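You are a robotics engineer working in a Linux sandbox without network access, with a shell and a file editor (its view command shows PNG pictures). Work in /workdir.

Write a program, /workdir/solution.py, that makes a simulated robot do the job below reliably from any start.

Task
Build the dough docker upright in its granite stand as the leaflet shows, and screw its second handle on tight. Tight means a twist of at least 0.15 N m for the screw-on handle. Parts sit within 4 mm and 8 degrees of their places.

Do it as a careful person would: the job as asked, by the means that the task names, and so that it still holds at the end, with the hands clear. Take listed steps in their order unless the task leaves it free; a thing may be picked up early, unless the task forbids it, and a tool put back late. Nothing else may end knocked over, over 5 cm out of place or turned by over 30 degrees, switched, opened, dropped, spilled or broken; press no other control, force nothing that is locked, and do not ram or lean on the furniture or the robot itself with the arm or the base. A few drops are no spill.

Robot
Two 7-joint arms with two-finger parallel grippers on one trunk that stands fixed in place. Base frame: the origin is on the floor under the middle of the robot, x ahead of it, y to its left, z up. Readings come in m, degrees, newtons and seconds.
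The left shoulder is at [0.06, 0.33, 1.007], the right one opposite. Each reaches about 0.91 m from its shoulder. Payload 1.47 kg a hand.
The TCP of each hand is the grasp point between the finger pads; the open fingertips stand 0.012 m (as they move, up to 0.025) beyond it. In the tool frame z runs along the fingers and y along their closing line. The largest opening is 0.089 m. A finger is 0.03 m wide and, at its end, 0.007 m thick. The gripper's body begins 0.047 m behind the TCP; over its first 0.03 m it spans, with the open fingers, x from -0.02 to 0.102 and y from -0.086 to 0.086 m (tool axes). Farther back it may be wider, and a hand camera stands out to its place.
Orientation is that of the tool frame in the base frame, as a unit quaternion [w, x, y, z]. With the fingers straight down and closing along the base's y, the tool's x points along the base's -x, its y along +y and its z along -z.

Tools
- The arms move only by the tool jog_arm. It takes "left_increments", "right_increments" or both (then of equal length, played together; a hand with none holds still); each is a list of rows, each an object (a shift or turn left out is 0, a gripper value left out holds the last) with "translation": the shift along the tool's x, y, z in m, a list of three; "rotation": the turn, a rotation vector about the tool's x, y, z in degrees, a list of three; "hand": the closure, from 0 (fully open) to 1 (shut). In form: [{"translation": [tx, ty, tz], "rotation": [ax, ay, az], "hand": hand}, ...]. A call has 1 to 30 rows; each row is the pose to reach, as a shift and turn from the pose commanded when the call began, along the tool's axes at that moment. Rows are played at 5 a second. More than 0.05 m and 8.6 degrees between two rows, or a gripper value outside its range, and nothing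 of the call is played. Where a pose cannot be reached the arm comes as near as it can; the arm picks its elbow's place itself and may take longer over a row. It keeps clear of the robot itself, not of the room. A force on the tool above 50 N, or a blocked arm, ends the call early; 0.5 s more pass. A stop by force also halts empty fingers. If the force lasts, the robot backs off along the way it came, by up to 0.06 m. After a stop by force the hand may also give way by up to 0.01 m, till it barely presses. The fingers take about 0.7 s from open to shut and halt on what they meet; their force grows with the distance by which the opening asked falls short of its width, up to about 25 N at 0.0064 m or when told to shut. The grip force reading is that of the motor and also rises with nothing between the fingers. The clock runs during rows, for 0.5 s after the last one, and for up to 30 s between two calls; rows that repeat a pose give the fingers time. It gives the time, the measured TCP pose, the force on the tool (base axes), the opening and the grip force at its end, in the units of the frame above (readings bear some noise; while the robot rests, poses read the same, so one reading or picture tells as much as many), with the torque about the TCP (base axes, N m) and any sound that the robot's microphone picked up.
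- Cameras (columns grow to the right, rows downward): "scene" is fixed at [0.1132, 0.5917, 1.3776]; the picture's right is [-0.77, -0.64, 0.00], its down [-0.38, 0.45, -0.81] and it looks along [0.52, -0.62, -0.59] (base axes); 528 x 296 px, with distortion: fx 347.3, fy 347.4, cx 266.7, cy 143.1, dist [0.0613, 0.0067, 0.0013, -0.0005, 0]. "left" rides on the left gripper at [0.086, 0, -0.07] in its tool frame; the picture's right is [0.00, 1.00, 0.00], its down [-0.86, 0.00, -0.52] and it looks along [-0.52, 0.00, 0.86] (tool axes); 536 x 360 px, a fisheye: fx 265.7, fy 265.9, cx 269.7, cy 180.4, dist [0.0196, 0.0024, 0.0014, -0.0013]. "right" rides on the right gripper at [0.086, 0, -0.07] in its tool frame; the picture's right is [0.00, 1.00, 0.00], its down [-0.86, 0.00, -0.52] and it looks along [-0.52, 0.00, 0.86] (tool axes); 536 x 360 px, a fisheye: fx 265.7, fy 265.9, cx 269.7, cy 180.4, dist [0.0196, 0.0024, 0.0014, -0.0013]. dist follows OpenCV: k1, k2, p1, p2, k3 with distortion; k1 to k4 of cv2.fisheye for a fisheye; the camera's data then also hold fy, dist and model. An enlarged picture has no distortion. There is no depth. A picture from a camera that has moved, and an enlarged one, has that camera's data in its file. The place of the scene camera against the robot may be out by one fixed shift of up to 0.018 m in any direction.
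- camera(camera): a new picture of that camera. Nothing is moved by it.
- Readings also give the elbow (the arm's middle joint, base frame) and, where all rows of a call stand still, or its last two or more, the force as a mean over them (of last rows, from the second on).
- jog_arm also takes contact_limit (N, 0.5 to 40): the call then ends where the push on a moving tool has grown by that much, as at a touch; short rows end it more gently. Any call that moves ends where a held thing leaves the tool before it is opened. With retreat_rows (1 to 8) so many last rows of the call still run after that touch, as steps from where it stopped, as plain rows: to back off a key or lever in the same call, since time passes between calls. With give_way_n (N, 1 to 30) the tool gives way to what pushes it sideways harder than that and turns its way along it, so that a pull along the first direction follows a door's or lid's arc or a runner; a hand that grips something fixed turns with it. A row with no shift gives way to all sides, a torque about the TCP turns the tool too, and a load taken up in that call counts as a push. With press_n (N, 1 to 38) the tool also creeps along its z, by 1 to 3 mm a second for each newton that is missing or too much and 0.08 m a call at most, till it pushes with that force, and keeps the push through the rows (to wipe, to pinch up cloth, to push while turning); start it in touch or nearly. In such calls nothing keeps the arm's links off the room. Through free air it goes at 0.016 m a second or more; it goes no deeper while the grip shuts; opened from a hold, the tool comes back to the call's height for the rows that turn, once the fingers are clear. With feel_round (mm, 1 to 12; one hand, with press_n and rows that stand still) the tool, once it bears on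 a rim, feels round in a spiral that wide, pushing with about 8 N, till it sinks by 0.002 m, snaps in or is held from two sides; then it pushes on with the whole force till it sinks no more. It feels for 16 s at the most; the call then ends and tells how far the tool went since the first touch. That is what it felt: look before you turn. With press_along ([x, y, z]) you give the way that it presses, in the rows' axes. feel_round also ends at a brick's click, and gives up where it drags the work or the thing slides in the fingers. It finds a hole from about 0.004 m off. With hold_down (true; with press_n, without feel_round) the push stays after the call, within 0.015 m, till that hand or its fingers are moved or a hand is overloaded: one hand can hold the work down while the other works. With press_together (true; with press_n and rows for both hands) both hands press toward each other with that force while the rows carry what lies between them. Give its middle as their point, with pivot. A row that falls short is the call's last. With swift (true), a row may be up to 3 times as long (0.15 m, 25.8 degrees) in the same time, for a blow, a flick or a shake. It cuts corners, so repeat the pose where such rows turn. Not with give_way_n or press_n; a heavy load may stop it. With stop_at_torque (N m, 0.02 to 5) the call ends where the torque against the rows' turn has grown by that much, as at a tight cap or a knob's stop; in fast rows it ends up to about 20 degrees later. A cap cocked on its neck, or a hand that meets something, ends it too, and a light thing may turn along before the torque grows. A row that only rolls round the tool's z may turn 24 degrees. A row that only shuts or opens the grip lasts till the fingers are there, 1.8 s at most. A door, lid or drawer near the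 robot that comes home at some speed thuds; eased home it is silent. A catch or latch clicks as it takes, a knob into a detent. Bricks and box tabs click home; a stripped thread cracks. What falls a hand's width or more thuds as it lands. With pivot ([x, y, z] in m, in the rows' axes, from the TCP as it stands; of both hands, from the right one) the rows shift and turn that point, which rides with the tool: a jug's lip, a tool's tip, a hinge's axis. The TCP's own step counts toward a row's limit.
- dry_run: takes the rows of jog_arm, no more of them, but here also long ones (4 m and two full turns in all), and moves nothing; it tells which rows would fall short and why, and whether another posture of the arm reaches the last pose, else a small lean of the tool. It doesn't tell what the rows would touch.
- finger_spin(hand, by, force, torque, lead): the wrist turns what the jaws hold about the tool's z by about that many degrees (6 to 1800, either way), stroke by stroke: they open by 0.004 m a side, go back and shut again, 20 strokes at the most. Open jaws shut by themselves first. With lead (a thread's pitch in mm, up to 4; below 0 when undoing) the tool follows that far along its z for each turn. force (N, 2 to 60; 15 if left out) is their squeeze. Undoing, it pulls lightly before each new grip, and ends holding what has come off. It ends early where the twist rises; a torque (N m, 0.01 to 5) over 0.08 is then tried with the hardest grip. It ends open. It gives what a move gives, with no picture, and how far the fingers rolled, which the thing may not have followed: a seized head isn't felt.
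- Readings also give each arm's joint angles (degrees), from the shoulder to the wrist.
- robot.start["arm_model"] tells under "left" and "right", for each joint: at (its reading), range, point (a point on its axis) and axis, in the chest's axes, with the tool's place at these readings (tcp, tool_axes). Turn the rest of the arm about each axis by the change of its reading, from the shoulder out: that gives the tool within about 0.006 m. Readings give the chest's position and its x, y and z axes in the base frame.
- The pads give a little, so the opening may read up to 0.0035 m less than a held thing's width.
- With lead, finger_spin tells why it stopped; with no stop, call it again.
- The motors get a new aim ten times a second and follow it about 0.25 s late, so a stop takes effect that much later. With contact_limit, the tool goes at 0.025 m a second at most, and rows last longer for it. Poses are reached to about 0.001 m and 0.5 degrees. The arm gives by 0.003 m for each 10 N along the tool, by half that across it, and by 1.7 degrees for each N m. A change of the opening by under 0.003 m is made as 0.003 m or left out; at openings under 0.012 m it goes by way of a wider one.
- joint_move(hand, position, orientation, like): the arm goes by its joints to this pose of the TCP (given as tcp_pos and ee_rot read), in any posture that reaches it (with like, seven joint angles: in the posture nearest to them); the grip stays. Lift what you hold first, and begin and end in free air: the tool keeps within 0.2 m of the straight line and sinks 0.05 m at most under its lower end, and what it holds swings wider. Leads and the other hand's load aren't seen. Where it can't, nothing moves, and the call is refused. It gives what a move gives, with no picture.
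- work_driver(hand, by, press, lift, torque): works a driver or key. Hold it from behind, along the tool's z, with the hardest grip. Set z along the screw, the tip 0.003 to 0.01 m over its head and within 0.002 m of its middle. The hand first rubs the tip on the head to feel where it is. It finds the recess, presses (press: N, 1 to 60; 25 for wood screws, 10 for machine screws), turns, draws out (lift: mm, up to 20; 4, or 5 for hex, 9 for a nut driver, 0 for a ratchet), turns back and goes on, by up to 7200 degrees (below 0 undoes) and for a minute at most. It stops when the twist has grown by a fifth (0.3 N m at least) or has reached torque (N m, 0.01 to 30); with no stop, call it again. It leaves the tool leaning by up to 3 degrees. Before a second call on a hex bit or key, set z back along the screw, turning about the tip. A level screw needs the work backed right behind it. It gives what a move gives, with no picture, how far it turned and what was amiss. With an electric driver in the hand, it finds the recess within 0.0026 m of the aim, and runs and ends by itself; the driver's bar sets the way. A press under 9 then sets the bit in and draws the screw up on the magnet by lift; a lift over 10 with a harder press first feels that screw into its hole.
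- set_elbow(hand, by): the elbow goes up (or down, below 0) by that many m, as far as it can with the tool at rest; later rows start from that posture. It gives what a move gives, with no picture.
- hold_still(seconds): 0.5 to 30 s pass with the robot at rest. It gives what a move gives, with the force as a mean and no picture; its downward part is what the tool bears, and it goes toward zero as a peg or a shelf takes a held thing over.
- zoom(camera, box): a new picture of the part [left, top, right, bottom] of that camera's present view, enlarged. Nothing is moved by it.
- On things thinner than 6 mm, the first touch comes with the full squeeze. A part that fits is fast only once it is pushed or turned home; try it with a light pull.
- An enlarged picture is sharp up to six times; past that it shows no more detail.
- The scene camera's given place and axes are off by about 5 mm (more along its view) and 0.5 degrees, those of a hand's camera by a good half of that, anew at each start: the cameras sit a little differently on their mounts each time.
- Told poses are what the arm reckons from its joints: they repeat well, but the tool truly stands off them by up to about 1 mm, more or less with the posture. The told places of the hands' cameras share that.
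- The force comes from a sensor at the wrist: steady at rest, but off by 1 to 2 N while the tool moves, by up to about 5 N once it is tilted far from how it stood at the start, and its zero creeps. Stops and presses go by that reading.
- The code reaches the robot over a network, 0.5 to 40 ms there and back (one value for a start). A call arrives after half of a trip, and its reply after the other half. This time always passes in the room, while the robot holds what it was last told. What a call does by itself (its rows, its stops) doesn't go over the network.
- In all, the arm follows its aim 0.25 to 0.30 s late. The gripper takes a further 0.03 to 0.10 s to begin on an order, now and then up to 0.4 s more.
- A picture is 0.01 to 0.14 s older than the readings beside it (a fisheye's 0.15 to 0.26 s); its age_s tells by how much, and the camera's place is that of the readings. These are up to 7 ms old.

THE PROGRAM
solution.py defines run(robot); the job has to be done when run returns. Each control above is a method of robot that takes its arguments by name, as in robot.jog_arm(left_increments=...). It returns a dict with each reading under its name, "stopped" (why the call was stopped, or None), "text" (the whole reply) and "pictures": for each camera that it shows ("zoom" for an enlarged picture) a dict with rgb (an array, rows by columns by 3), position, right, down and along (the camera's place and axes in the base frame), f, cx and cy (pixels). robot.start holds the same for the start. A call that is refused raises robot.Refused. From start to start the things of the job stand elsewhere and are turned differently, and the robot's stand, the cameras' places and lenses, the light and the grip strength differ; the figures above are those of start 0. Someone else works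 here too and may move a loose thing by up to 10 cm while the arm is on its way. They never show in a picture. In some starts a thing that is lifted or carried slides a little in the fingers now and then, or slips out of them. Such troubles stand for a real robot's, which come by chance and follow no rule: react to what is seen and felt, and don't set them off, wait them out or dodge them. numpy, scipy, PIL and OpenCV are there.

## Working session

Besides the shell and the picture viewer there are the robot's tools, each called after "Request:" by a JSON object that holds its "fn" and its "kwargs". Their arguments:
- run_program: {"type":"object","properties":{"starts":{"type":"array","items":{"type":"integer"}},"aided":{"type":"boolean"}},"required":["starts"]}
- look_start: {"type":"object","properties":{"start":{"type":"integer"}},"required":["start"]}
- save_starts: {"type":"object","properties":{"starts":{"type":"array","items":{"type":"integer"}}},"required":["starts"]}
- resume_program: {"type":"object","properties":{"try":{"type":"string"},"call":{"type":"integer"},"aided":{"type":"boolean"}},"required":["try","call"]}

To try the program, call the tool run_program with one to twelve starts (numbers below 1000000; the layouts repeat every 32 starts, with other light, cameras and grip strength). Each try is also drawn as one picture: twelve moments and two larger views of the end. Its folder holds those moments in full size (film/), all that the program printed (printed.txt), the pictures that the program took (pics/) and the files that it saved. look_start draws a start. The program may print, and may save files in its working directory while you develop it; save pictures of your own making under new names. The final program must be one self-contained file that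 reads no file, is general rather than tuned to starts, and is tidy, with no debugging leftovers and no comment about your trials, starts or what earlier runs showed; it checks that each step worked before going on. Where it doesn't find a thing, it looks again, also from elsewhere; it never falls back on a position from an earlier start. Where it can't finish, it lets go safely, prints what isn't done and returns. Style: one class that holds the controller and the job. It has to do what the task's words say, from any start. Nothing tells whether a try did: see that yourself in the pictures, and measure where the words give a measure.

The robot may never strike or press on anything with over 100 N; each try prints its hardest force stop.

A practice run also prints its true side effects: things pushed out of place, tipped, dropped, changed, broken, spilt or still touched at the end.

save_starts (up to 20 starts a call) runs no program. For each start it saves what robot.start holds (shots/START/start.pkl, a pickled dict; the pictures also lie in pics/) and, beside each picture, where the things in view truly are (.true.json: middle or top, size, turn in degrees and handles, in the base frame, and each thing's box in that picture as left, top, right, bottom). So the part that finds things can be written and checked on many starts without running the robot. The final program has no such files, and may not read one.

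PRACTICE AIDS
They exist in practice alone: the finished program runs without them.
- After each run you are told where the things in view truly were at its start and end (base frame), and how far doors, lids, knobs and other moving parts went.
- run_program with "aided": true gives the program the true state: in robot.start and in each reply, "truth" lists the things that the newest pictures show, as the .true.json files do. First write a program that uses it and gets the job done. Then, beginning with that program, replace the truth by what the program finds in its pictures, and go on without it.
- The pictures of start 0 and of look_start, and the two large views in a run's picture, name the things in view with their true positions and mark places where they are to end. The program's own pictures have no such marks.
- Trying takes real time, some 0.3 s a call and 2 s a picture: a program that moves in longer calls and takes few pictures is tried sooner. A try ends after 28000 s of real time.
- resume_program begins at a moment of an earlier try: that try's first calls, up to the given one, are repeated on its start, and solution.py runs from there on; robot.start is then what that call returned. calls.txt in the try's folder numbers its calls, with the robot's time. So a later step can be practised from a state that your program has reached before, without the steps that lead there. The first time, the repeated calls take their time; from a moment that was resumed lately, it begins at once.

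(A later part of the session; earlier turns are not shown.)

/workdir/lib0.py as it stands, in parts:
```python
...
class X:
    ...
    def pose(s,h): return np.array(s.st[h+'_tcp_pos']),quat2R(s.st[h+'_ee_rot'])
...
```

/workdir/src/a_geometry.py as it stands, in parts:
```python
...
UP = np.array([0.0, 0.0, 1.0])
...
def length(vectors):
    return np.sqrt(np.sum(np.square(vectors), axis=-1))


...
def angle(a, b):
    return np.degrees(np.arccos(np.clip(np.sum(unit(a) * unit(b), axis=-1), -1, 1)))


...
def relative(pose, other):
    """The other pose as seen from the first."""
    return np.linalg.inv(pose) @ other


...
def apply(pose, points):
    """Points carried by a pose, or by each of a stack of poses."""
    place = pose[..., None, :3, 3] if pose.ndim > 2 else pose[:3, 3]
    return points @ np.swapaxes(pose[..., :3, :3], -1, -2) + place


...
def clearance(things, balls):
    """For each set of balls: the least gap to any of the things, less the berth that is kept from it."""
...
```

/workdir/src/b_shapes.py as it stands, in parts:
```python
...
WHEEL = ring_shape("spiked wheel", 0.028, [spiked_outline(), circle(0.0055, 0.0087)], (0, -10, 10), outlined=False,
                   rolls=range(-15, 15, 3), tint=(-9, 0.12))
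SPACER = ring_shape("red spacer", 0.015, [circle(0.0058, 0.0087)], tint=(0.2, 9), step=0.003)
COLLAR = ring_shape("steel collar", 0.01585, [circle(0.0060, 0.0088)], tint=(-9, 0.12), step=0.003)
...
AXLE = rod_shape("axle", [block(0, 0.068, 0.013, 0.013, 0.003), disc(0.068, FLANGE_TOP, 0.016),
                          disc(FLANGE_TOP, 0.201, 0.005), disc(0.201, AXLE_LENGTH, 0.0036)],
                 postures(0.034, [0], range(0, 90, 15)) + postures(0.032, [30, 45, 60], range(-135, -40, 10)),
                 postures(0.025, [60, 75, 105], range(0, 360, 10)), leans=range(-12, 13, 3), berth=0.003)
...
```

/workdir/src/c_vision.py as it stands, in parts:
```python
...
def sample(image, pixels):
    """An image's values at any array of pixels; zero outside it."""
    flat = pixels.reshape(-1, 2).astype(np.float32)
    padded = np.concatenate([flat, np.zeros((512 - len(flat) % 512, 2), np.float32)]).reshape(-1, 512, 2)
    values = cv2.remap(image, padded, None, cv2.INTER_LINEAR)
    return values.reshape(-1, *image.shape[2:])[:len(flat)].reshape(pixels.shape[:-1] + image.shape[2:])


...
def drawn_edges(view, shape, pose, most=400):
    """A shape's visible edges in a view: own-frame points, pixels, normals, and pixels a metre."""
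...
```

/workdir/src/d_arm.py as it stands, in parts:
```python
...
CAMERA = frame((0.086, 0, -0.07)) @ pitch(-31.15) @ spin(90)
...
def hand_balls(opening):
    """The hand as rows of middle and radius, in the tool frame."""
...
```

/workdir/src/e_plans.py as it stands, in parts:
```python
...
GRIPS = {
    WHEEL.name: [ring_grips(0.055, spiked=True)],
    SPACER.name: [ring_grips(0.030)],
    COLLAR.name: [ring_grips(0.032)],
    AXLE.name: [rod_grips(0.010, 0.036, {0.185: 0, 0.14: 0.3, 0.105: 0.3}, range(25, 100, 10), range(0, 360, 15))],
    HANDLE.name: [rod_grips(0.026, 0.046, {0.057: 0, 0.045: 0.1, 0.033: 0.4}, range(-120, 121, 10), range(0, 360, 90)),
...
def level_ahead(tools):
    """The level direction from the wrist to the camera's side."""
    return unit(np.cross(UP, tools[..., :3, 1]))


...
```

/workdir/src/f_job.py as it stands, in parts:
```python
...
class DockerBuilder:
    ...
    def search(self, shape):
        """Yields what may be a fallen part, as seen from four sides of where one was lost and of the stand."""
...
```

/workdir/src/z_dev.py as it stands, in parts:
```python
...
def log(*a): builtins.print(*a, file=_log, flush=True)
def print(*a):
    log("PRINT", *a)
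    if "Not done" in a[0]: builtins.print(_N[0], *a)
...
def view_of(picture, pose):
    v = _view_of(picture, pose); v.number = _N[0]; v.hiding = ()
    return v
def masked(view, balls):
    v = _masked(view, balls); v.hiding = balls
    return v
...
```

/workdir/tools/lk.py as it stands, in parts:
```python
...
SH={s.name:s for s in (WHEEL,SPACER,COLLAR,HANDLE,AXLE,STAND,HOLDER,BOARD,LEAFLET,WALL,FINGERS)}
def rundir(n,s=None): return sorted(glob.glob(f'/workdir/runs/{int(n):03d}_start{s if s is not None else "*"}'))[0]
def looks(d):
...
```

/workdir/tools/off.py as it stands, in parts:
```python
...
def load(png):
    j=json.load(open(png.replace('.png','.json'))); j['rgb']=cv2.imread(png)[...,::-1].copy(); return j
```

```bash
cd /workdir/tools; cat > tr.py <<'E'
from lk import *
# distinct true places of a kind of part over a run: tr.py RUN.START name [from call]
L=looks(rundir(*sys.argv[1].split('.'))); seen=[]
for l in L:
    tr=l['truth']; tr=tr['things'] if isinstance(tr,dict) else tr or []
    st=[t for t in tr if 'stand' in t['name']]
    for t in tr:
        if sys.argv[2] in t['name'] and not any(length(np.array(t['centre'])-c)<0.006 for c in seen):
            seen.append(np.array(t['centre']))
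            if l['n']>=int((sys.argv[3:] or [0])[0]) and not (0.82<t['centre'][2]): print(l['n'],t['centre'],t['tilt'])
E
python tr.py 21.36 wheel 100; for s in 35 37 39 41 45; do echo $s; grep -n "DROPPED\|left the fingers" ../runs/021_start$s/log.txt | grep DROPPED | cut -c1-80 | tr '\n' ';' | sed 's/DROPPED//g; s/stand[^;]*//g; s/spiked //g;s/red //g'; echo; python tr.py 21.$s wheel 100 | tr '\n' ';'; echo; done
```

```text
186 [0.606, 0.306, 0.752] 0
267 [0.531, 0.23, 0.751] 18
347 [0.498, 0.875, 0.768] 90
35
235: wheel [0.6529 0.0006 0.9986] ;403: spacer [ 0.6491 -0.2421  0.9995] ;498: wheel [ 0.6594 -0.1071  0.9966] ;623: wheel [ 0.6286 -0.066   0.9973] ;843: spacer [ 0.6335 -0.2068  1.0001] ;
161 [0.651, 0.091, 0.752] 180;328 [-0.978, 2.762, 0.004] 0;408 [0.319, 0.046, 0.004] 180;483 [0.522, 0.341, 0.75] 16;
37
263: wheel [0.5937 0.1091 0.9984] ;460: wheel [0.5868 0.08   0.9967] ;554: spacer [ 0.5802 -0.0072  0.9994] ;713: wheel [0.5784 0.0762 0.9968] ;804: spacer [ 0.579  -0.0165  0.9998] ;894: wheel [0.5613 0.1155 0.9975] ;
170 [0.585, 0.182, 0.744] 0;295 [0.541, 0.165, 0.744] 0;455 [0.563, 0.129, 0.744] 180;573 [0.233, 0.291, 0.004] 0;
39
147: spacer [0.4985 0.0329 0.9994] ;470: spacer [0.4691 0.0426 0.9996] ;563: wheel [0.4729 0.1263 0.9969] ;656: spacer [ 0.4547 -0.0206  0.9995] ;746: wheel [0.445  0.135  0.9964] ;834: spacer [ 0.4188 -0.0036  1.0003] ;
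212 [0.536, 0.217, 0.749] 12;376 [0.452, 0.189, 0.744] 0;496 [0.176, 0.017, 0.05] 0;
41
158: spacer [0.5976 0.0011 0.9999] ;288: spacer [0.6214 0.0464 0.9994] ;381: wheel [0.6494 0.1516 0.9971] ;509: wheel [0.6761 0.1877 0.9981] ;604: spacer [ 0.6305 -0.0109  1.0001] ;
255 [0.341, -0.49, 0.004] 0;336 [0.65, 0.27, 0.752] 0;454 [0.577, 0.304, 0.752] 0;
45
195: spacer [ 0.6212 -0.2083  0.9994] ;294: wheel [0.5802 0.076  0.9966] ;389: spacer [ 0.5221 -0.111   1.    ] ;551: wheel [0.574  0.1036 0.9965] ;645: spacer [ 0.6053 -0.1375  0.999 ] ;807: wheel [ 0.5819 -0.021   0.997 ] ;995: spacer [ 0.6073 -0.1305  0.9988] ;
194 [0.559, 0.144, 0.744] 180;355 [0.457, 0.224, 0.752] 0;521 [0.178, -0.053, 0.05] 0;554 [0.421, 0.201, 0.75] 16;
```

View /workdir/runs/021_start36/film.png

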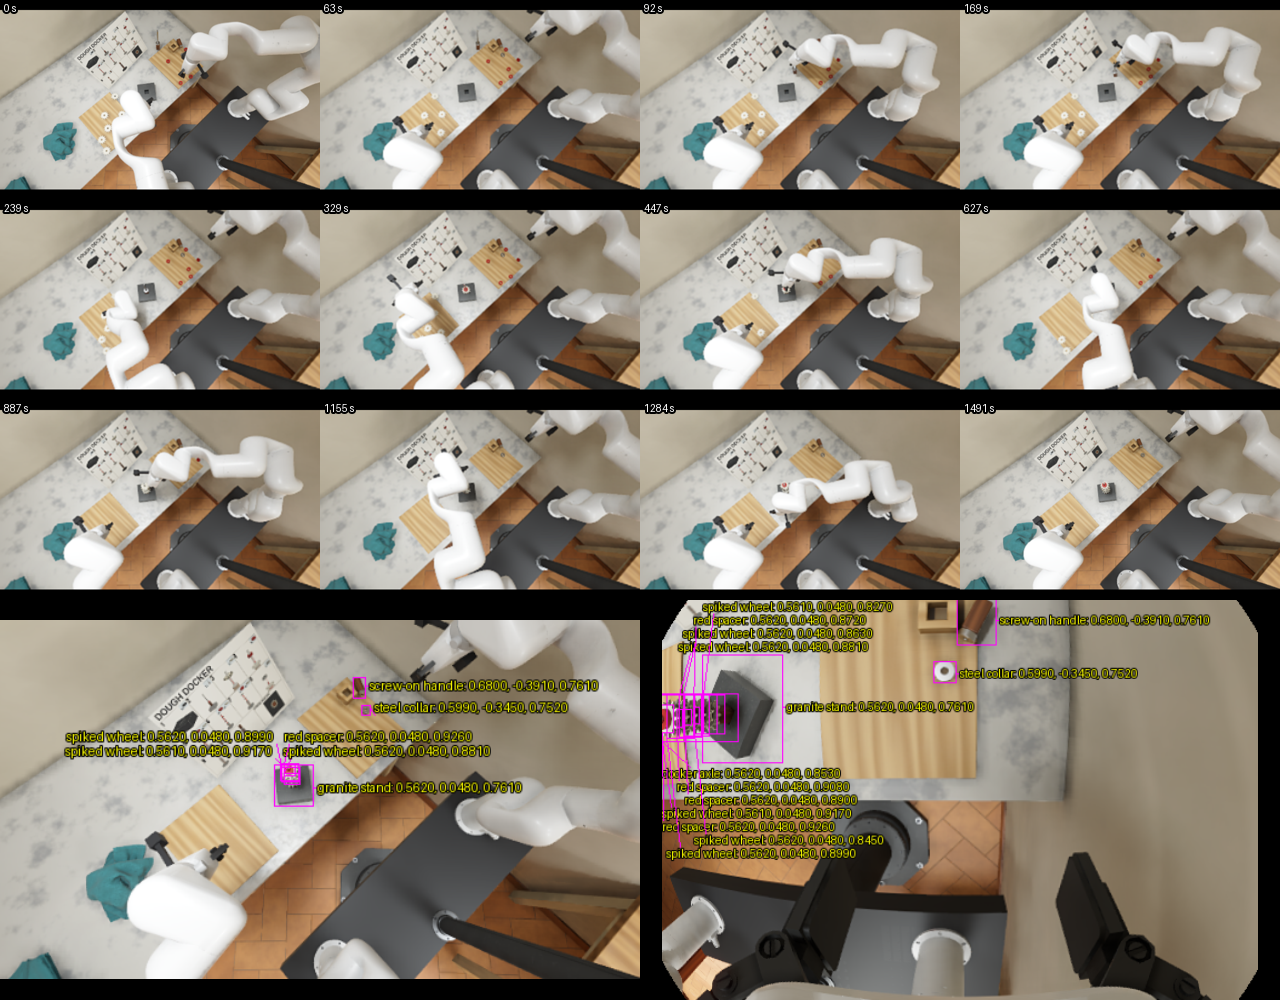

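```bash
cd /workdir; cat > tools/sh.py <<'E'
import sys,re,glob
# sh.py RUN.START from to [grep]
r,s=sys.argv[1].split('.'); a,b=int(sys.argv[2]),int(sys.argv[3]); n=0
for l in open(f'/workdir/runs/{int(r):03d}_start{s}/log.txt'):
    if l[0].isdigit(): n=int(l.split()[0])
    if a<=n<=b and (len(sys.argv)<5 or re.search(sys.argv[4],l)):
        l=re.sub(r"\{'like[^}]*\} ","",l); l=re.sub(r" t [\d.]+ "," ",l); l=re.sub(r"\(\w+ hand\)","",l); l=re.sub(r" +"," ",l).replace(', ',',')
        print(l.rstrip()[:170])
E
for x in "33 476" "34 307" "35 420" "35 462" "36 164" "39 190" "41 433" "45 566"; do set -- $x; echo "== $1"; python tools/sh.py 21.$1 $(($2-12)) $2 "settled|plan_pick|'hand': 1.0|contact_limit"; done
```

```text
== 33
 settled spiked wheel [0.4247 0.4066 0.7522] sup 0.75 tilt 16.5 hd -168.8 ERR [0.7 0.6 1.2] T19 Y-20.0
 > plan_pick spiked wheel w 0.055 right cost 2.60 tilt 30 at [0.0019 0.0011 0.0278] cpu 1.1
 settled spiked wheel [0.4223 0.4074 0.7516] sup 0.87 tilt 15.2 hd -168.8 ERR [-1.7 1.4 0.6] T19 Y-20.0
474 jog_arm r {'contact_limit': 5,'n': 8} [0.4145,0.4062,0.775] q [67,72,3,49,-53,36,61] w 0.0699 F [-0.1,0.3,-0.1] Tz -0.01
475 jog_arm r {'n': 1,'hand': 1.0} [0.4143,0.4072,0.7768] q [67,71,3,49,-53,35,61] w 0.0484 F [-0.1,-0.6,2.4] Tz 0.03
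== 34
 settled red spacer [ 0.6369 -0.3517 0.7525] sup 0.69 tilt 0.0 hd 138.5 ERR [-0.1 0.3 0.5] T0 Y-36.0
 > plan_pick red spacer w 0.03 right cost 1.16 tilt 15 at [-0.0003 0.0012 0.0292] cpu 1.9
 settled red spacer [ 0.637 -0.3518 0.7525] sup 0.70 tilt 0.0 hd 140.0 ERR [0. 0.2 0.5] T0 Y-36.0
305 jog_arm r {'contact_limit': 5,'n': 8} [0.6364,-0.3526,0.7766] q [-9,33,3,107,21,37,-88] w 0.0451 F [1.0,0.4,-0.1] Tz 0.04
306 jog_arm r {'n': 1,'hand': 1.0} [0.6364,-0.3525,0.7767] q [-9,32,3,107,21,37,-88] w 0.0 F [0.9,0.4,-0.1] Tz 0.04
== 35
 settled spiked wheel [0.5256 0.3331 0.7527] sup 0.80 tilt 17.6 hd 12.9 ERR [0.6 0.1 1.7] T19 Y-49.0
 > plan_pick spiked wheel w 0.055 right cost 2.04 tilt 20 at [-0.0002 -0.0001 0.0271] cpu 1.5
 settled spiked wheel [0.5246 0.3325 0.7516] sup 0.75 tilt 15.0 hd 12.2 ERR [-0.4 -0.5 0.6] T19 Y-49.0
418 jog_arm r {'contact_limit': 5,'n': 8} [0.5194,0.3322,0.773] q [57,70,2,50,-33,37,37] w 0.0697 F [-0.9,-0.2,-0.2] Tz 0.01
419 jog_arm r {'n': 1,'hand': 1.0} [0.5185,0.3328,0.7749] q [57,70,2,50,-33,37,37] w 0.0488 F [-1.6,-0.7,3.5] Tz -0.02
== 35
 settled spiked wheel [0.5228 0.3375 0.7518] sup 0.79 tilt 15.5 hd 129.6 ERR [-0.2 -0.5 1.8] T17 Y-50.0
 > plan_pick spiked wheel w 0.055 right cost 2.38 tilt 20 at [0. 0.0002 0.0271] cpu 1.1
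 settled spiked wheel [0.522 0.3368 0.7509] sup 0.77 tilt 13.4 hd 129.9 ERR [-1. -1.2 0.9] T17 Y-50.0
460 jog_arm r {'contact_limit': 5,'n': 8} [0.5162,0.336,0.7732] q [58,71,1,48,-29,38,36] w 0.0697 F [-1.9,-0.2,-0.2] Tz -0.03
461 jog_arm r {'n': 1,'hand': 1.0} [0.5166,0.3366,0.7752] q [58,71,1,48,-29,38,36] w 0.0484 F [-2.1,-1.0,3.4] Tz -0.04
== 36
 settled spiked wheel [0.6396 0.3613 0.7525] sup 0.87 tilt 0.0 hd -122.5 ERR [-0.4 0.3 0.5] T0 Y117.0
 > plan_pick spiked wheel w 0.055 left cost 1.03 tilt 15 at [0.0005 0.0001 0.0264] cpu 1.4
 settled spiked wheel [0.6403 0.3616 0.7525] sup 0.88 tilt 0.0 hd -122.5 ERR [0.3 0.6 0.5] T0 Y117.0
162 jog_arm l {'contact_limit': 5,'n': 8} [0.6406,0.3614,0.7749] q [3,34,-3,105,-21,38,90] w 0.0701 F [0.0,0.0,0.0] Tz 0.01
163 jog_arm l {'n': 1,'hand': 1.0} [0.64,0.3616,0.7754] q [3,34,-3,106,-21,38,90] w 0.0 F [0.4,0.2,2.3] Tz 0.01
== 39
 settled spiked wheel [0.5199 0.2288 0.7521] sup 0.85 tilt 16.2 hd -74.5 ERR [-1.1 -1.2 1.1] T19 Y-44.0
 > plan_pick spiked wheel w 0.055 left cost 1.08 tilt 15 at [-0.0003 0.0003 0.0264] cpu 1.1
 settled spiked wheel [0.5198 0.2278 0.7521] sup 0.80 tilt 16.1 hd -74.7 ERR [-1.2 -2.2 1.1] T19 Y-44.0
188 jog_arm l {'contact_limit': 5,'n': 8} [0.5193,0.2223,0.7729] q [11,23,2,120,-3,45,-103] w 0.0698 F [0.2,0.0,-0.3] Tz -0.01
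189 jog_arm l {'n': 1,'hand': 1.0} [0.5211,0.2197,0.781] q [11,22,3,120,-3,45,-103] w 0.0324 F [-6.5,-0.7,15.7] Tz 0.02
== 41
 settled spiked wheel [0.528 0.3539 0.7525] sup 0.88 tilt 0.0 hd 2.0 ERR [ 0. -0.1 0.5] T0 Y92.0
 > plan_pick spiked wheel w 0.055 left cost 1.12 tilt 15 at [-0.0001 0.0005 0.0264] cpu 1.6
 settled spiked wheel [0.5275 0.354 0.7525] sup 0.89 tilt 0.0 hd 2.0 ERR [-0.5 -0. 0.5] T0 Y92.0
431 jog_arm l {'contact_limit': 5,'n': 8} [0.5267,0.3544,0.7744] q [-11,18,4,130,27,32,-103] w 0.07 F [-1.0,0.8,-0.8] Tz 0.04
432 jog_arm l {'n': 1,'hand': 1.0} [0.5273,0.3549,0.7753] q [-11,18,4,131,27,32,-103] w 0.0 F [-1.9,1.6,2.0] Tz 0.03
== 45
 settled spiked wheel [0.4218 0.2014 0.7517] sup 0.80 tilt 15.4 hd 163.7 ERR [0.8 0.4 1.7] T16 Y-47.0
 > plan_pick spiked wheel w 0.055 right cost 1.55 tilt 10 at [0.0031 0.0008 0.0255] cpu 1.0
 settled spiked wheel [0.4213 0.2015 0.7516] sup 0.77 tilt 15.2 hd 163.6 ERR [0.3 0.5 1.6] T16 Y-47.0
564 jog_arm r {'contact_limit': 5,'n': 8} [0.4127,0.2018,0.7715] q [62,41,-1,97,-38,36,92] w 0.0701 F [0.2,0.2,0.1] Tz -0.02
565 jog_arm r {'n': 1,'hand': 1.0} [0.4112,0.2052,0.7788] q [62,40,0,96,-38,37,92] w 0.0 F [0.3,0.1,-0.2] Tz 0.0 STOP stopped in row 1 : the force on the tool passed its 
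```

```bash
cd /workdir/tools; cat > t19.py <<'E'
from lk import *
import re
rows=[]
for d in sorted(glob.glob('/workdir/runs/02[0-9]_start*')):
    lines=open(d+'/log.txt').read().split('\n'); L=pickle.load(open(d+'/looks.pkl','rb'))
    S={l['views'][-1]['number']:l for l in L if l['kind']=='settled'}
    for i,l in enumerate(lines):
        if "'hand': 1.0" in l and 'contact_limit' in lines[i-1] and "'contact_limit': 5" in lines[i-1]:
            n=int(l.split()[0]); k=max(x for x in S if x<n); s=S[k]; name,pose,sup=s['found'][0]
            if name not in (WHEEL.name,SPACER.name,COLLAR.name): continue
            w=float(l.split(' w ')[1].split()[0]); F=eval(l.split(' F ')[1].split(' Tz')[0]); tilt=angle(pose[:3,2],UP)
            tool=s['tool']; g=relative(pose,tool); gt=angle(g[:3,2],-UP)*np.sign(g[2,0])
            tr=s['truth']; tr=tr['things'] if isinstance(tr,dict) else tr; c=apply(pose,SH[name].middle)
            t=min([t for t in tr if name in t['name']],key=lambda t:length(c-t['centre']))
            e=(c-t['centre'])*1000; ey=e@tool[:3,1]; ex=e@level_ahead(tool)
            bad=abs(w-GRIPS[name][0].width)>0.004
            if (tilt>5 and name==WHEEL.name) or bad: rows.append((name[:6],round(gt),d[-11:],n,l.split()[2],'tilt %.0f/%d'%(tilt,t['tilt']),'jaw slope %.0f'%abs(90-angle(tool[:3,1],UP)),'err x %.1f y %.1f z %.1f'%(ex,ey,e[2]),w,F[2],'BAD' if bad else ''))
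for r in sorted(rows): print(*r)
E
python t19.py
```

```text
red sp 15 /020_start3 186 r tilt 0/0 jaw slope 0 err x -0.7 y -0.6 z 0.5 0.0 -1.4 BAD
red sp 15 021_start34 306 r tilt 0/0 jaw slope 0 err x 0.2 y -0.1 z 0.5 0.0 -0.1 BAD
red sp 20 020_start15 175 r tilt 0/0 jaw slope 0 err x -0.2 y 0.8 z 0.5 0.0 0.1 BAD
spiked 10 021_start33 395 r tilt 11/12 jaw slope 8 err x 1.3 y 1.3 z 0.7 0.0543 0.2 
spiked 10 021_start45 532 r tilt 15/16 jaw slope 4 err x 0.1 y 0.2 z 1.6 0.0542 1.9 
spiked 10 021_start45 565 r tilt 15/16 jaw slope 0 err x 0.3 y -0.5 z 1.6 0.0 -0.2 BAD
spiked 12 020_start12 334 r tilt 17/21 jaw slope 13 err x -0.4 y -0.1 z 0.3 0.0548 -0.4 
spiked 14 /020_start3 330 r tilt 17/19 jaw slope 9 err x 1.2 y 0.3 z 1.5 0.0545 0.8 
spiked 14 /020_start7 358 l tilt 17/20 jaw slope 0 err x 1.5 y 0.4 z 1.5 0.0543 0.3 
spiked 14 /020_start8 330 r tilt 14/16 jaw slope 12 err x 0.4 y -0.0 z 0.9 0.0542 0.1 
spiked 14 021_start35 383 r tilt 15/17 jaw slope 8 err x 1.1 y -0.4 z 1.8 0.0544 0.7 
spiked 14 021_start39 223 l tilt 11/12 jaw slope 1 err x 1.4 y 1.1 z 0.7 0.0542 -0.1 
spiked 15 /020_start1 108 l tilt 0/0 jaw slope 0 err x -0.5 y 0.3 z 0.5 0.0 2.4 BAD
spiked 15 /020_start2 326 l tilt 18/21 jaw slope 1 err x 2.1 y -0.5 z 0.7 0.0544 0.2 
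spiked 15 /020_start4 285 l tilt 15/17 jaw slope 14 err x 0.7 y -0.1 z 1.7 0.0545 0.4 
spiked 15 /020_start5 241 l tilt 17/18 jaw slope 3 err x 1.0 y -0.4 z 1.4 0.0544 -0.1 
spiked 15 /020_start7 179 l tilt 16/19 jaw slope 8 err x 0.6 y 0.4 z 1.2 0.0543 0.3 
spiked 15 /020_start7 393 l tilt 12/167 jaw slope 8 err x 0.8 y -0.5 z 1.3 0.0543 0.0 
spiked 15 020_start13 249 r tilt 16/18 jaw slope 4 err x 0.7 y 0.5 z 1.0 0.0543 0.5 
spiked 15 020_start14 187 r tilt 0/0 jaw slope 0 err x -0.3 y -0.6 z 0.5 0.0 0.5 BAD
spiked 15 020_start14 522 r tilt 10/168 jaw slope 8 err x 0.5 y 0.1 z 0.4 0.0543 0.9 
spiked 15 020_start15 363 l tilt 16/17 jaw slope 4 err x 0.5 y 0.1 z 2.0 0.0543 -0.2 
spiked 15 021_start34 442 l tilt 18/21 jaw slope 0 err x 2.1 y -0.1 z 1.1 0.0543 0.3 
spiked 15 021_start36 163 l tilt 0/0 jaw slope 0 err x 0.6 y 0.1 z 0.5 0.0 2.3 BAD
spiked 15 021_start36 321 l tilt 16/17 jaw slope 14 err x 0.4 y -0.3 z 1.9 0.0545 0.1 
spiked 15 021_start36 358 l tilt 17/18 jaw slope 5 err x 1.0 y -0.6 z 1.4 0.0545 0.0 
spiked 15 021_start37 547 l tilt 16/18 jaw slope 3 err x -0.3 y -0.7 z 0.9 0.0547 0.0 
spiked 15 021_start38 476 r tilt 10/11 jaw slope 10 err x -0.4 y -0.0 z 1.1 0.0543 -0.6 
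spiked 15 021_start38 556 r tilt 13/166 jaw slope 8 err x 0.7 y -0.5 z 0.9 0.0543 -0.5 
spiked 15 021_start38 593 r tilt 11/167 jaw slope 7 err x 0.0 y -0.3 z 0.8 0.0543 -0.1 
spiked 15 021_start39 189 l tilt 16/19 jaw slope 8 err x 2.5 y 0.1 z 1.1 0.0324 15.7 BAD
spiked 15 021_start39 506 l tilt 18/20 jaw slope 0 err x 1.5 y -0.5 z 1.8 0.0542 -0.5 
spiked 15 021_start41 432 l tilt 0/0 jaw slope 0 err x -0.1 y 0.5 z 0.5 0.0 2.0 BAD
spiked 15 021_start45 598 r tilt 16/17 jaw slope 2 err x -0.7 y -0.0 z 1.9 0.0542 0.3 
spiked 16 021_start45 495 r tilt 17/21 jaw slope 5 err x -0.1 y -0.4 z 0.3 0.0542 -0.3 
spiked 18 020_start13 293 r tilt 17/21 jaw slope 5 err x 0.1 y -0.1 z 0.2 0.0549 0.4 
spiked 20 /020_start3 364 r tilt 17/19 jaw slope 12 err x 0.3 y -0.5 z 1.5 0.0554 2.4 
spiked 22 021_start35 419 r tilt 15/19 jaw slope 12 err x -0.6 y 0.2 z 0.6 0.0488 3.5 BAD
spiked 22 021_start35 461 r tilt 13/17 jaw slope 10 err x -1.5 y 0.5 z 0.9 0.0484 3.4 BAD
spiked 22 021_start35 502 r tilt 13/16 jaw slope 10 err x -0.6 y -0.1 z 0.7 0.056 -0.1 
spiked 30 /020_start1 363 r tilt 17/18 jaw slope 11 err x 0.3 y -0.1 z 1.4 0.0561 -0.3 
spiked 31 021_start33 475 r tilt 15/19 jaw slope 11 err x -0.4 y -2.0 z 0.6 0.0484 2.4 BAD
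spiked 31 021_start33 509 r tilt 14/18 jaw slope 9 err x -0.3 y -2.3 z 0.3 0.056 -0.4 
spiked 51 021_start34 1001 r tilt 89/90 jaw slope 17 err x -4.5 y 0.2 z -0.5 0.056 -1.4 
```

```bash
cd /workdir; python tools/sh.py 21.37 66 118 "settled|plan_|in_fingers|level_fit|PRINT|'hand': 1.0"; echo;  python tools/sh.py 21.46 66 190 "settled|plan_|in_fingers|level_fit|PRINT|'hand': 1.0" | head -42; cd tools; python lk.py 21.46 81 85 130 134 ; grep -n "zoom" ../runs/021_start46/log.txt | sed -n 5,22p | cut -d: -f2 | cut -d' ' -f1 | tr '\n' ' '
```

```text
 settled axle [ 0.5758 -0.0502 0.7575] sup 0.66 tilt 87.6 hd 176.7 ERR [-1.2 -0.2 -0.5] T87 Y73.0
 > plan_pick axle w 0.01 right cost 1.33 tilt 75 at [-0.0085 0. 0.1873] cpu 1.9
 settled axle [ 0.5769 -0.0502 0.7576] sup 0.54 tilt 87.6 hd 153.2 ERR [-0.1 -0.2 -0.4] T87 Y73.0
76 jog_arm r {'n': 1,'hand': 1.0} [0.4987,-0.0261,0.7695] q [36,26,1,120,-24,29,-106] w 0.0095 F [-0.2,0.2,0.3] Tz -0.01
 > plan_delivery final True cost 0.17 place [0.6273 0.0578 0.748 ] q [ 34. 10. 0. 156. 0. -61. -0.] cpu 0.2
 in_fingers axle [ 0.4972 -0.031 0.8996] sup 0.00 tilt 0.1 hd 34.4 ERR [-0.8 -1. 0.6] T1 Y-57.0
 level_fit granite stand [0.6259 0.0563 0.761 ] sup 0.72 tilt 0.0 hd 34.3 ERR [-2.1 -0.7 -0. ] T0 Y-56.0
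PRINT axle: it can't be lined up with its place
 > plan_delivery final True cost 0.17 place [0.6273 0.0578 0.748 ] q [ 34. 10. 0. 156. 0. -61. -0.] cpu 0.1
 in_fingers axle [ 0.4973 -0.0311 0.8995] sup 0.00 tilt 0.1 hd 34.2 ERR [-0.7 -1.1 -0.5] T1 Y-57.0
 level_fit granite stand [0.6263 0.0558 0.761 ] sup 0.72 tilt 0.0 hd 34.2 ERR [-1.7 -1.2 -0. ] T0 Y-56.0
PRINT axle: it can't be lined up with its place
 > plan_delivery final False cost 0.78 place [ 0.7065 -0.07 0.74 ] q [ 15. 31. 0. 118. -20. -45. 11.] cpu 0.6
 in_fingers axle [ 0.7066 -0.0695 0.9029] sup 0.00 tilt 0.1 hd 30.2 ERR [-1.4 -0.5 -0.1] T1 Y-61.0
 settled axle [ 0.7087 -0.069 0.8453] sup 0.63 tilt 0.0 hd 30.2 ERR [-0.3 -0. 0.3] T0 Y-61.0
 > plan_pick axle w 0.01 left cost 0.44 tilt 25 at [0. 0.0037 0.193 ] cpu 6.8

 settled axle [ 0.5845 -0.3705 0.7693] sup 0.55 tilt 82.3 hd -126.6 ERR [-1.5 -1.5 -0.7] T81 Y148.0
 > plan_pick axle w 0.01 right cost 0.75 tilt 45 at [-0.006 -0.0016 0.1912] cpu 3.5
 settled axle [ 0.5866 -0.3696 0.7701] sup 0.63 tilt 80.9 hd -121.4 ERR [ 0.6 -0.6 0.1] T81 Y148.0
78 jog_arm r {'n': 1,'hand': 1.0} [0.5402,-0.4403,0.7902] q [-25,18,3,132,73,34,29] w 0.01 F [0.0,-0.7,0.1] Tz -0.04
 > plan_delivery final True cost 0.19 place [ 0.644 -0.1774 0.748 ] q [ -7. 9. -0. 112. 53. 60. -106.] cpu 0.2
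 in_fingers axle [ 0.6153 -0.2539 0.8989] sup 0.20 tilt 0.3 hd 54.3 ERR [ -4.7 -12.9 -1.1] T13 Y-32.0
 level_fit granite stand [ 0.6432 -0.1784 0.761 ] sup 0.81 tilt 0.0 hd 54.7 ERR [-0.8 -0.4 0. ] T0 Y-125.0
PRINT axle: it can't be lined up with its place
 > plan_delivery final True cost 0.19 place [ 0.644 -0.1774 0.748 ] q [ -8. 9. -0. 112. 53. 60. -106.] cpu 0.1
 in_fingers axle [ 0.6151 -0.2549 0.8989] sup 0.21 tilt 0.1 hd 54.5 ERR [ -4.9 -12.9 -1.1] T13 Y-32.0
 level_fit granite stand [ 0.643 -0.1786 0.761 ] sup 0.81 tilt 0.0 hd 54.7 ERR [-1. -0.6 0. ] T0 Y-125.0
PRINT axle: it can't be lined up with its place
 > plan_delivery final False cost 0.37 place [ 0.5198 -0.0632 0.74 ] q [ 19. -3. 0. 128. 59. 44. -97.] cpu 0.6
 in_fingers axle [ 0.5198 -0.0631 0.903 ] sup 0.20 tilt 0.1 hd 59.9 ERR [ -4.2 -12.1 -1. ] T13 Y-26.0
 settled axle [ 0.46 -0.1365 0.7582] sup 0.66 tilt 87.2 hd -132.5 ERR [-1. -0.5 0.2] T87 Y-43.0
 > plan_pick axle w 0.01 left cost 1.48 tilt 75 at [-0.0085 0. 0.1873] cpu 2.4
 settled axle [ 0.4586 -0.1376 0.7581] sup 0.56 tilt 87.0 hd -143.0 ERR [-2.4 -1.6 0.1] T87 Y-43.0
126 jog_arm l {'n': 1,'hand': 1.0} [0.4031,-0.1974,0.7706] q [59,47,2,80,-15,57,-64] w 0.0097 F [0.0,-0.4,0.3] Tz 0.0
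 > plan_delivery final True cost 0.01 place [ 0.6444 -0.1773 0.748 ] q [ 49. 21. -0. 136. 16. -54. -6.] cpu 0.2
 in_fingers axle [ 0.5164 -0.0861 0.899 ] sup 0.00 tilt 0.1 hd -35.6 ERR [-3.6 1.9 2. ] T2 Y58.0
 level_fit granite stand [ 0.6443 -0.1785 0.761 ] sup 0.64 tilt 0.0 hd 54.7 ERR [ 0.3 -0.5 -0. ] T0 Y-125.0
PRINT axle: it can't be lined up with its place
 > plan_delivery final True cost 0.01 place [ 0.6444 -0.1773 0.748 ] q [ 49. 21. -0. 136. 16. -54. -6.] cpu 0.2
 in_fingers axle [ 0.5162 -0.0865 0.8992] sup 0.00 tilt 0.1 hd -35.6 ERR [-3.8 2.5 2.2] T2 Y58.0
 level_fit granite stand [ 0.6437 -0.1782 0.761 ] sup 0.68 tilt 0.0 hd 54.7 ERR [-0.3 -0.2 -0. ] T0 Y-125.0
PRINT axle: it can't be lined up with its place
 > plan_delivery final False cost 0.25 place [ 0.5198 -0.0628 0.74 ] q [ 50. 20. -0. 138. 25. -54. -9.] cpu 0.6
 in_fingers axle [ 0.5199 -0.0629 0.9033] sup 0.00 tilt 0.1 hd -30.3 ERR [-3.1 2.1 2.3] T2 Y63.0
 settled axle [ 0.5271 -0.0654 0.8452] sup 0.64 tilt 0.0 hd 63.8 ERR [1.1 1.6 0.2] T0 Y63.0
 > plan_pick axle w 0.01 left cost 0.59 tilt 25 at [ 0.0037 -0. 0.193 ] cpu 8.0
 settled axle [ 0.5258 -0.0656 0.8452] sup 0.51 tilt 0.0 hd 62.7 ERR [-0.2 1.4 0.2] T0 Y63.0
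174 jog_arm l {'n': 1,'hand': 1.0} [0.5278,-0.0614,0.9328] q [29,27,4,90,26,63,-96] w 0.01 F [-0.2,0.0,0.1] Tz 0.03
 > plan_delivery final True cost 0.02 place [ 0.644 -0.1777 0.748 ] q [42. 33. 0. 77. -4. 45. 9.] cpu 0.2
 in_fingers axle [ 0.607 -0.1521 0.9001] sup 0.60 tilt 0.1 hd 146.8 ERR [-1. -0.1 0.1] T0 Y145.0
 level_fit granite stand [ 0.6443 -0.179 0.761 ] sup 0.84 tilt 0.0 hd 54.7 ERR [ 0.3 -1. 0. ] T0 Y-125.0
 level_fit axle [ 0.6445 -0.1786 0.8532] sup 0.64 tilt 0.0 hd 54.2 ERR [-0.5 -0.6 0.2] T0 Y145.0
 settled spiked wheel [0.6496 0.2362 0.7525] sup 0.90 tilt 0.0 hd 55.5 ERR [-0.4 -0.8 0.5] T0 Y-154.0
 > plan_pick spiked wheel w 0.055 left cost 1.76 tilt 25 at [-0.001 0. 0.0275] cpu 2.6
35 38 71 74 82 86 90 118 122 131 135 139 166 170 179 185 189 192 Traceback (most recent call last):
  File "/workdir/tools/lk.py", line 25, in <module>
    k=len(ims); tile(ims,min(k,3) if k<=6 else 4 if k<=12 else 5,size=None if k<=6 else 400 if k<=12 else 320)
                ~~~~^^^^^^^^^^^^^^^^^^^^^^^^^^^^^^^^^^^^^^^^^^^^^^^^^^^^^^^^^^^^^^^^^^^^^^^^^^^^^^^^^^^^^^^^^^
  File "/workdir/tools/off.py", line 14, in tile
    h=max(i.shape[0] for i in ims); w=max(i.shape[1] for i in ims); rows=(len(ims)+cols-1)//cols
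ValueError: max() iterable argument is empty
```

```bash
cd /workdir; python tools/sh.py 21.41 30 75 "settled|plan_|in_fingers|level_fit|PRINT|'hand': 1.0|joint_move"; cd tools; python lk.py 21.46 82 131 179 && cp ../out/m.png ../out/m1.png
```

```text
32 joint_move l [0.4607,0.3728,1.1197] q [-6,-26,-1,122,2,70,-7] w 0.0887 F [-0.9,0.1,0.2] Tz 0.0
33 joint_move r [0.6683,-0.1017,0.8819] q [12,36,1,124,-21,-46,7] w 0.0887 F [1.4,0.8,0.9] Tz 0.02
 settled axle [ 0.7992 -0.0076 0.757 ] sup 0.57 tilt 88.7 hd 121.2 ERR [-1.8 1.4 -1. ] T87 Y-85.0
 > plan_pick axle w 0.01 left cost 3.08 tilt 65 at [-0.0174 0.0046 0.1484] cpu 1.7
36 joint_move r [0.4596,-0.3698,1.1207] q [-6,-26,0,122,2,70,-7] w 0.0887 F [0.4,0.1,-0.5] Tz 0.01
37 joint_move l [0.7769,0.0583,0.8292] q [17,56,0,63,27,42,91] w 0.0887 F [-1.6,0.6,-0.6] Tz 0.07
 settled axle [ 0.8008 -0.0088 0.7581] sup 0.56 tilt 87.2 hd 86.2 ERR [-0.2 0.2 0.1] T87 Y-85.0
43 jog_arm l {'n': 1,'hand': 1.0} [0.7931,0.0336,0.777] q [20,68,-2,49,24,43,96] w 0.01 F [-1.1,0.6,-0.2] Tz 0.04
 > plan_delivery final True cost 0.59 place [0.6881 0.095 0.748 ] q [ 53. 32. 0. 95. -68. 77. 125.] cpu 0.1
 > plan_delivery final True cost 0.59 place [0.6881 0.095 0.748 ] q [ 53. 32. 0. 95. -68. 77. 125.] cpu 0.1
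45 joint_move REFUSED joint_move was refused: it found no way there; nothing moved
PRINT axle: joint_move was refused: it found no way there; nothing moved
 > plan_delivery final True cost 0.59 place [0.6881 0.095 0.748 ] q [ 53. 32. 0. 95. -68. 77. 125.] cpu 0.1
47 joint_move REFUSED joint_move was refused: it found no way there; nothing moved
PRINT axle: joint_move was refused: it found no way there; nothing moved
 > plan_delivery final True cost 0.59 place [0.6881 0.095 0.748 ] q [ 53. 32. 0. 95. -68. 77. 125.] cpu 0.1
49 joint_move l [0.5732,-0.0013,0.9433] q [54,32,-1,94,-68,77,124] w 0.01 F [1.3,-0.3,0.1] Tz 0.16
 in_fingers axle [0.5871 0.0098 0.8996] sup 0.58 tilt 0.5 hd 54.5 ERR [ 0.1 -1.2 0.6] T0 Y-126.0
 level_fit granite stand [0.6894 0.095 0.761 ] sup 0.52 tilt 0.0 hd 54.2 ERR [ 1.4 -0. -0. ] T0 Y144.0
 level_fit axle [0.6886 0.0952 0.8532] sup 0.56 tilt 0.0 hd 53.6 ERR [0.6 0.2 0.2] T0 Y-126.0
59 joint_move l [0.6037,0.0759,1.0666] q [22,12,4,90,-1,63,0] w 0.0887 F [-1.3,0.0,-0.5] Tz 0.02
60 joint_move l [0.7062,0.274,0.8804] q [6,29,0,97,-2,39,7] w 0.0887 F [-0.7,0.0,-0.4] Tz 0.0
 settled spiked wheel [0.7077 0.2745 0.7525] sup 0.90 tilt 0.0 hd -7.2 ERR [-0.3 -0.5 0.5] T0 Y-97.0
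 > plan_pick spiked wheel w 0.055 left cost 0.97 tilt 15 at [-0.0003 0.0003 0.0264] cpu 1.4
63 joint_move l [0.6973,0.2868,0.8326] q [0,35,1,95,16,42,-63] w 0.0887 F [-1.2,0.2,-0.5] Tz 0.03
 settled spiked wheel [0.7077 0.2746 0.7525] sup 0.89 tilt 0.0 hd -7.2 ERR [-0.3 -0.4 0.5] T0 Y-97.0
69 jog_arm l {'n': 1,'hand': 1.0} [0.7074,0.2744,0.7751] q [0,42,2,92,17,37,-63] w 0.0544 F [-1.2,0.2,-0.4] Tz 0.03
 > plan_delivery final True cost 0.00 place [0.6894 0.095 0.8985] q [20. 18. -0. 93. 0. 54. -0.] cpu 0.2
 > plan_delivery final True cost 0.00 place [0.6894 0.095 0.8985] q [20. 18. -0. 93. 0. 54. -0.] cpu 0.2
71 joint_move l [0.6573,0.2771,1.0676] q [6,12,-1,90,0,63,0] w 0.0544 F [-0.9,0.1,-0.2] Tz 0.0
72 joint_move l [0.6474,0.1103,0.9979] q [20,19,0,92,0,54,0] w 0.0544 F [-1.4,0.3,-0.5] Tz 0.01
 in_fingers spiked wheel [0.6473 0.1105 0.9753] sup 0.70 tilt 0.3 hd 24.3 ERR [ 0.3 -0.5 0.3] T1 Y-65.0
 level_fit axle [0.6881 0.0949 0.8532] sup 0.56 tilt 0.0 hd 57.6 ERR [ 0.1 -0.1 0.2] T0 Y-126.0
```

View /workdir/out/m1.png

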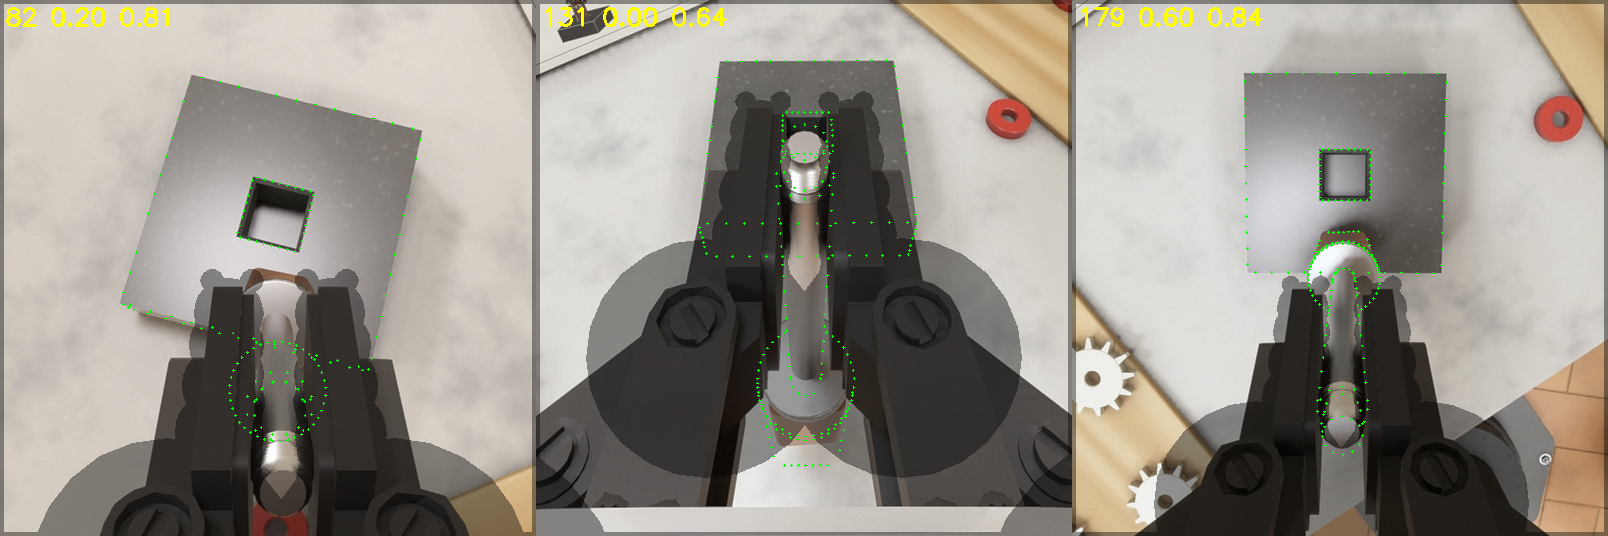

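```bash
cd /workdir/tools; cat > t20.py <<'E'
from lk import *
st=pickle.load(open('/workdir/shots/9/start.pkl','rb')); pic=st['pictures']['left']
v=masked(view_of(pic,CAMERA),hand_balls(0.01)); g=GRIPS[AXLE.name][0]
for h in (0.185,0.14,0.105):
    for t in range(25,100,10):
        i=[k for k,f in enumerate(g.families) if f==(h,t,0.016,0)][0]; pose=np.linalg.inv(g.holds[i])
        pts,px,_,_=drawn_edges(v,AXLE,pose); seen=sample(v.clear,px)>0.5
        hit=clearance([Record(shape=AXLE,pose=pose)],hand_balls(0.036)[None])[0]
        print(h,t,len(seen),seen.sum(),'low',(seen&(pts[:,2]<0.076)).sum(),'tip',(seen&(pts[:,2]>0.2)).sum(),'gap %.3f'%hit)
E
python t20.py; cd ..; grep -h "in_fingers axle" -B12 runs/02[01]_start*/log.txt | grep "plan_pick\|in_fingers" | sed 's/cpu.*//; s/\[[^]]*\] sup/ sup/; s/hd [-0-9.]*//; s/.*cost//' | cut -c1-90 | awk '/in_fingers/{printf " | %s %s %s %s %s %s %s %s",$4,$8,$9,$10,$11,$12,$13,$14; next}{printf "\n%s",$0}'
```

```text
0.185 25 157 79 low 61 tip 8 gap 0.008
0.185 35 128 35 low 24 tip 9 gap 0.009
0.185 45 76 25 low 12 tip 13 gap 0.010
0.185 55 115 21 low 6 tip 13 gap 0.010
0.185 65 142 10 low 0 tip 10 gap 0.010
0.185 75 169 21 low 12 tip 9 gap 0.010
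0.185 85 192 32 low 20 tip 12 gap 0.010
0.185 95 214 32 low 9 tip 10 gap 0.010
0.14 25 176 55 low 45 tip 7 gap -0.003
0.14 35 139 25 low 21 tip 3 gap 0.007
0.14 45 74 13 low 10 tip 3 gap 0.010
0.14 55 115 13 low 4 tip 9 gap 0.010
0.14 65 161 42 low 0 tip 31 gap 0.010
0.14 75 193 57 low 3 tip 32 gap 0.010
0.14 85 218 78 low 12 tip 31 gap 0.010
0.14 95 238 86 low 16 tip 29 gap 0.010
0.105 25 202 22 low 21 tip 0 gap -0.004
0.105 35 161 14 low 14 tip 0 gap 0.002
0.105 45 64 14 low 6 tip 8 gap -0.002
0.105 55 131 47 low 3 tip 32 gap 0.005
0.105 65 185 59 low 2 tip 14 gap 0.008
0.105 75 217 68 low 0 tip 4 gap 0.010
0.105 85 241 89 low 9 tip 0 gap 0.010
0.105 95 255 93 low 4 tip 1 gap 0.010
 | 0.55 [ 0.6 0.5 -0.1] T1 Y-156.0  | 0.62 [-0. 0. -0.2] T0 Y-103.0   | 0.62 [ 0.4 -0.8 -0.2] T0 Y-177.0  | 0.61 [-1.6 0.2 1.9] T1 Y141.0   | 0.71 [-1.2 0.6 0.6] T0 Y147.0   | 0.65 [-0.4 -1.2 -0. ] T0 Y-93.0  | 0.71 [-1. -0.6 0.1] T0 Y-107.0   | 0.67 [-0.6 -0.2 0.4] T1 Y-125.0   | 0.59 [0.3 0.3 1.8] T1 Y150.0   | 0.67 [-0.9 -1. -0.3] T0 Y-38.0   | 0.68 [-0.2 -0. -1.1] T0 Y125.0   | 0.59 [-0.6 0.1 0.6] T0 Y-10.0   | 0.55 [ 0.5 -0.1 0.2] T0 Y86.0  | 0.50 [-2. -0.2 -0.1] T1 Y-15.0   | 0.60 [ 0.4 -1.1 -0.4] T1 Y92.0  | 0.63 [-0.4 -1.1 -0.7] T0 Y104.0   | 0.55 [-0.6 -0.9 1.4] T0 Y-125.0   | 0.68 [-0.6 -0.5 -0.6] T0 Y3.0   | 0.68 [ 0.1 0.9 -0.2] T0 Y-152.0  | 0.65 [-1.1 -0. -0.3] T0 Y-110.0   | 0.63 [-0.8 -0.2 -0. ] T0 Y-122.0  | 0.63 [ 0. -0.6 -0.3] T0 Y-36.0  | 0.00 [-0.8 -1. 0.6] T1 Y-57.0   | 0.00 [-0.7 -1.1 -0.5] T1 Y-57.0   | 0.00 [-1.4 -0.5 -0.1] T1 Y-61.0   | 0.65 [-0.1 1.3 -0.4] T0 Y-58.0   | 0.81 [-0.4 -0.6 0.3] T0 Y38.0   | 0.54 [-0.8 -0.4 0.4] T1 Y-88.0   | 0.58 [ 0.1 -1.2 0.6] T0 Y-126.0  | 0.62 [0.1 0.3 1.6] T0 Y-61.0   | 0.64 [-1.2 -0.5 -0.5] T0 Y94.0   | 0.20 [ -4.7 -12.9 -1.1] T13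 Y-32.0  | 0.21 [ -4.9 -12.9 -1.1] T13 Y-32.0  | 0.20 [ -4.2 -12.1 -1. ] T13 Y-26.0 | 0.00 [-3.6 1.9 2. ] T2 Y58.0  | 0.00 [-3.8 2.5 2.2] T2 Y58.0   | 0.00 [-3.1 2.1 2.3] T2 Y63.0   | 0.60 [-1. -0.1 0.1] T0 Y145.0  
```

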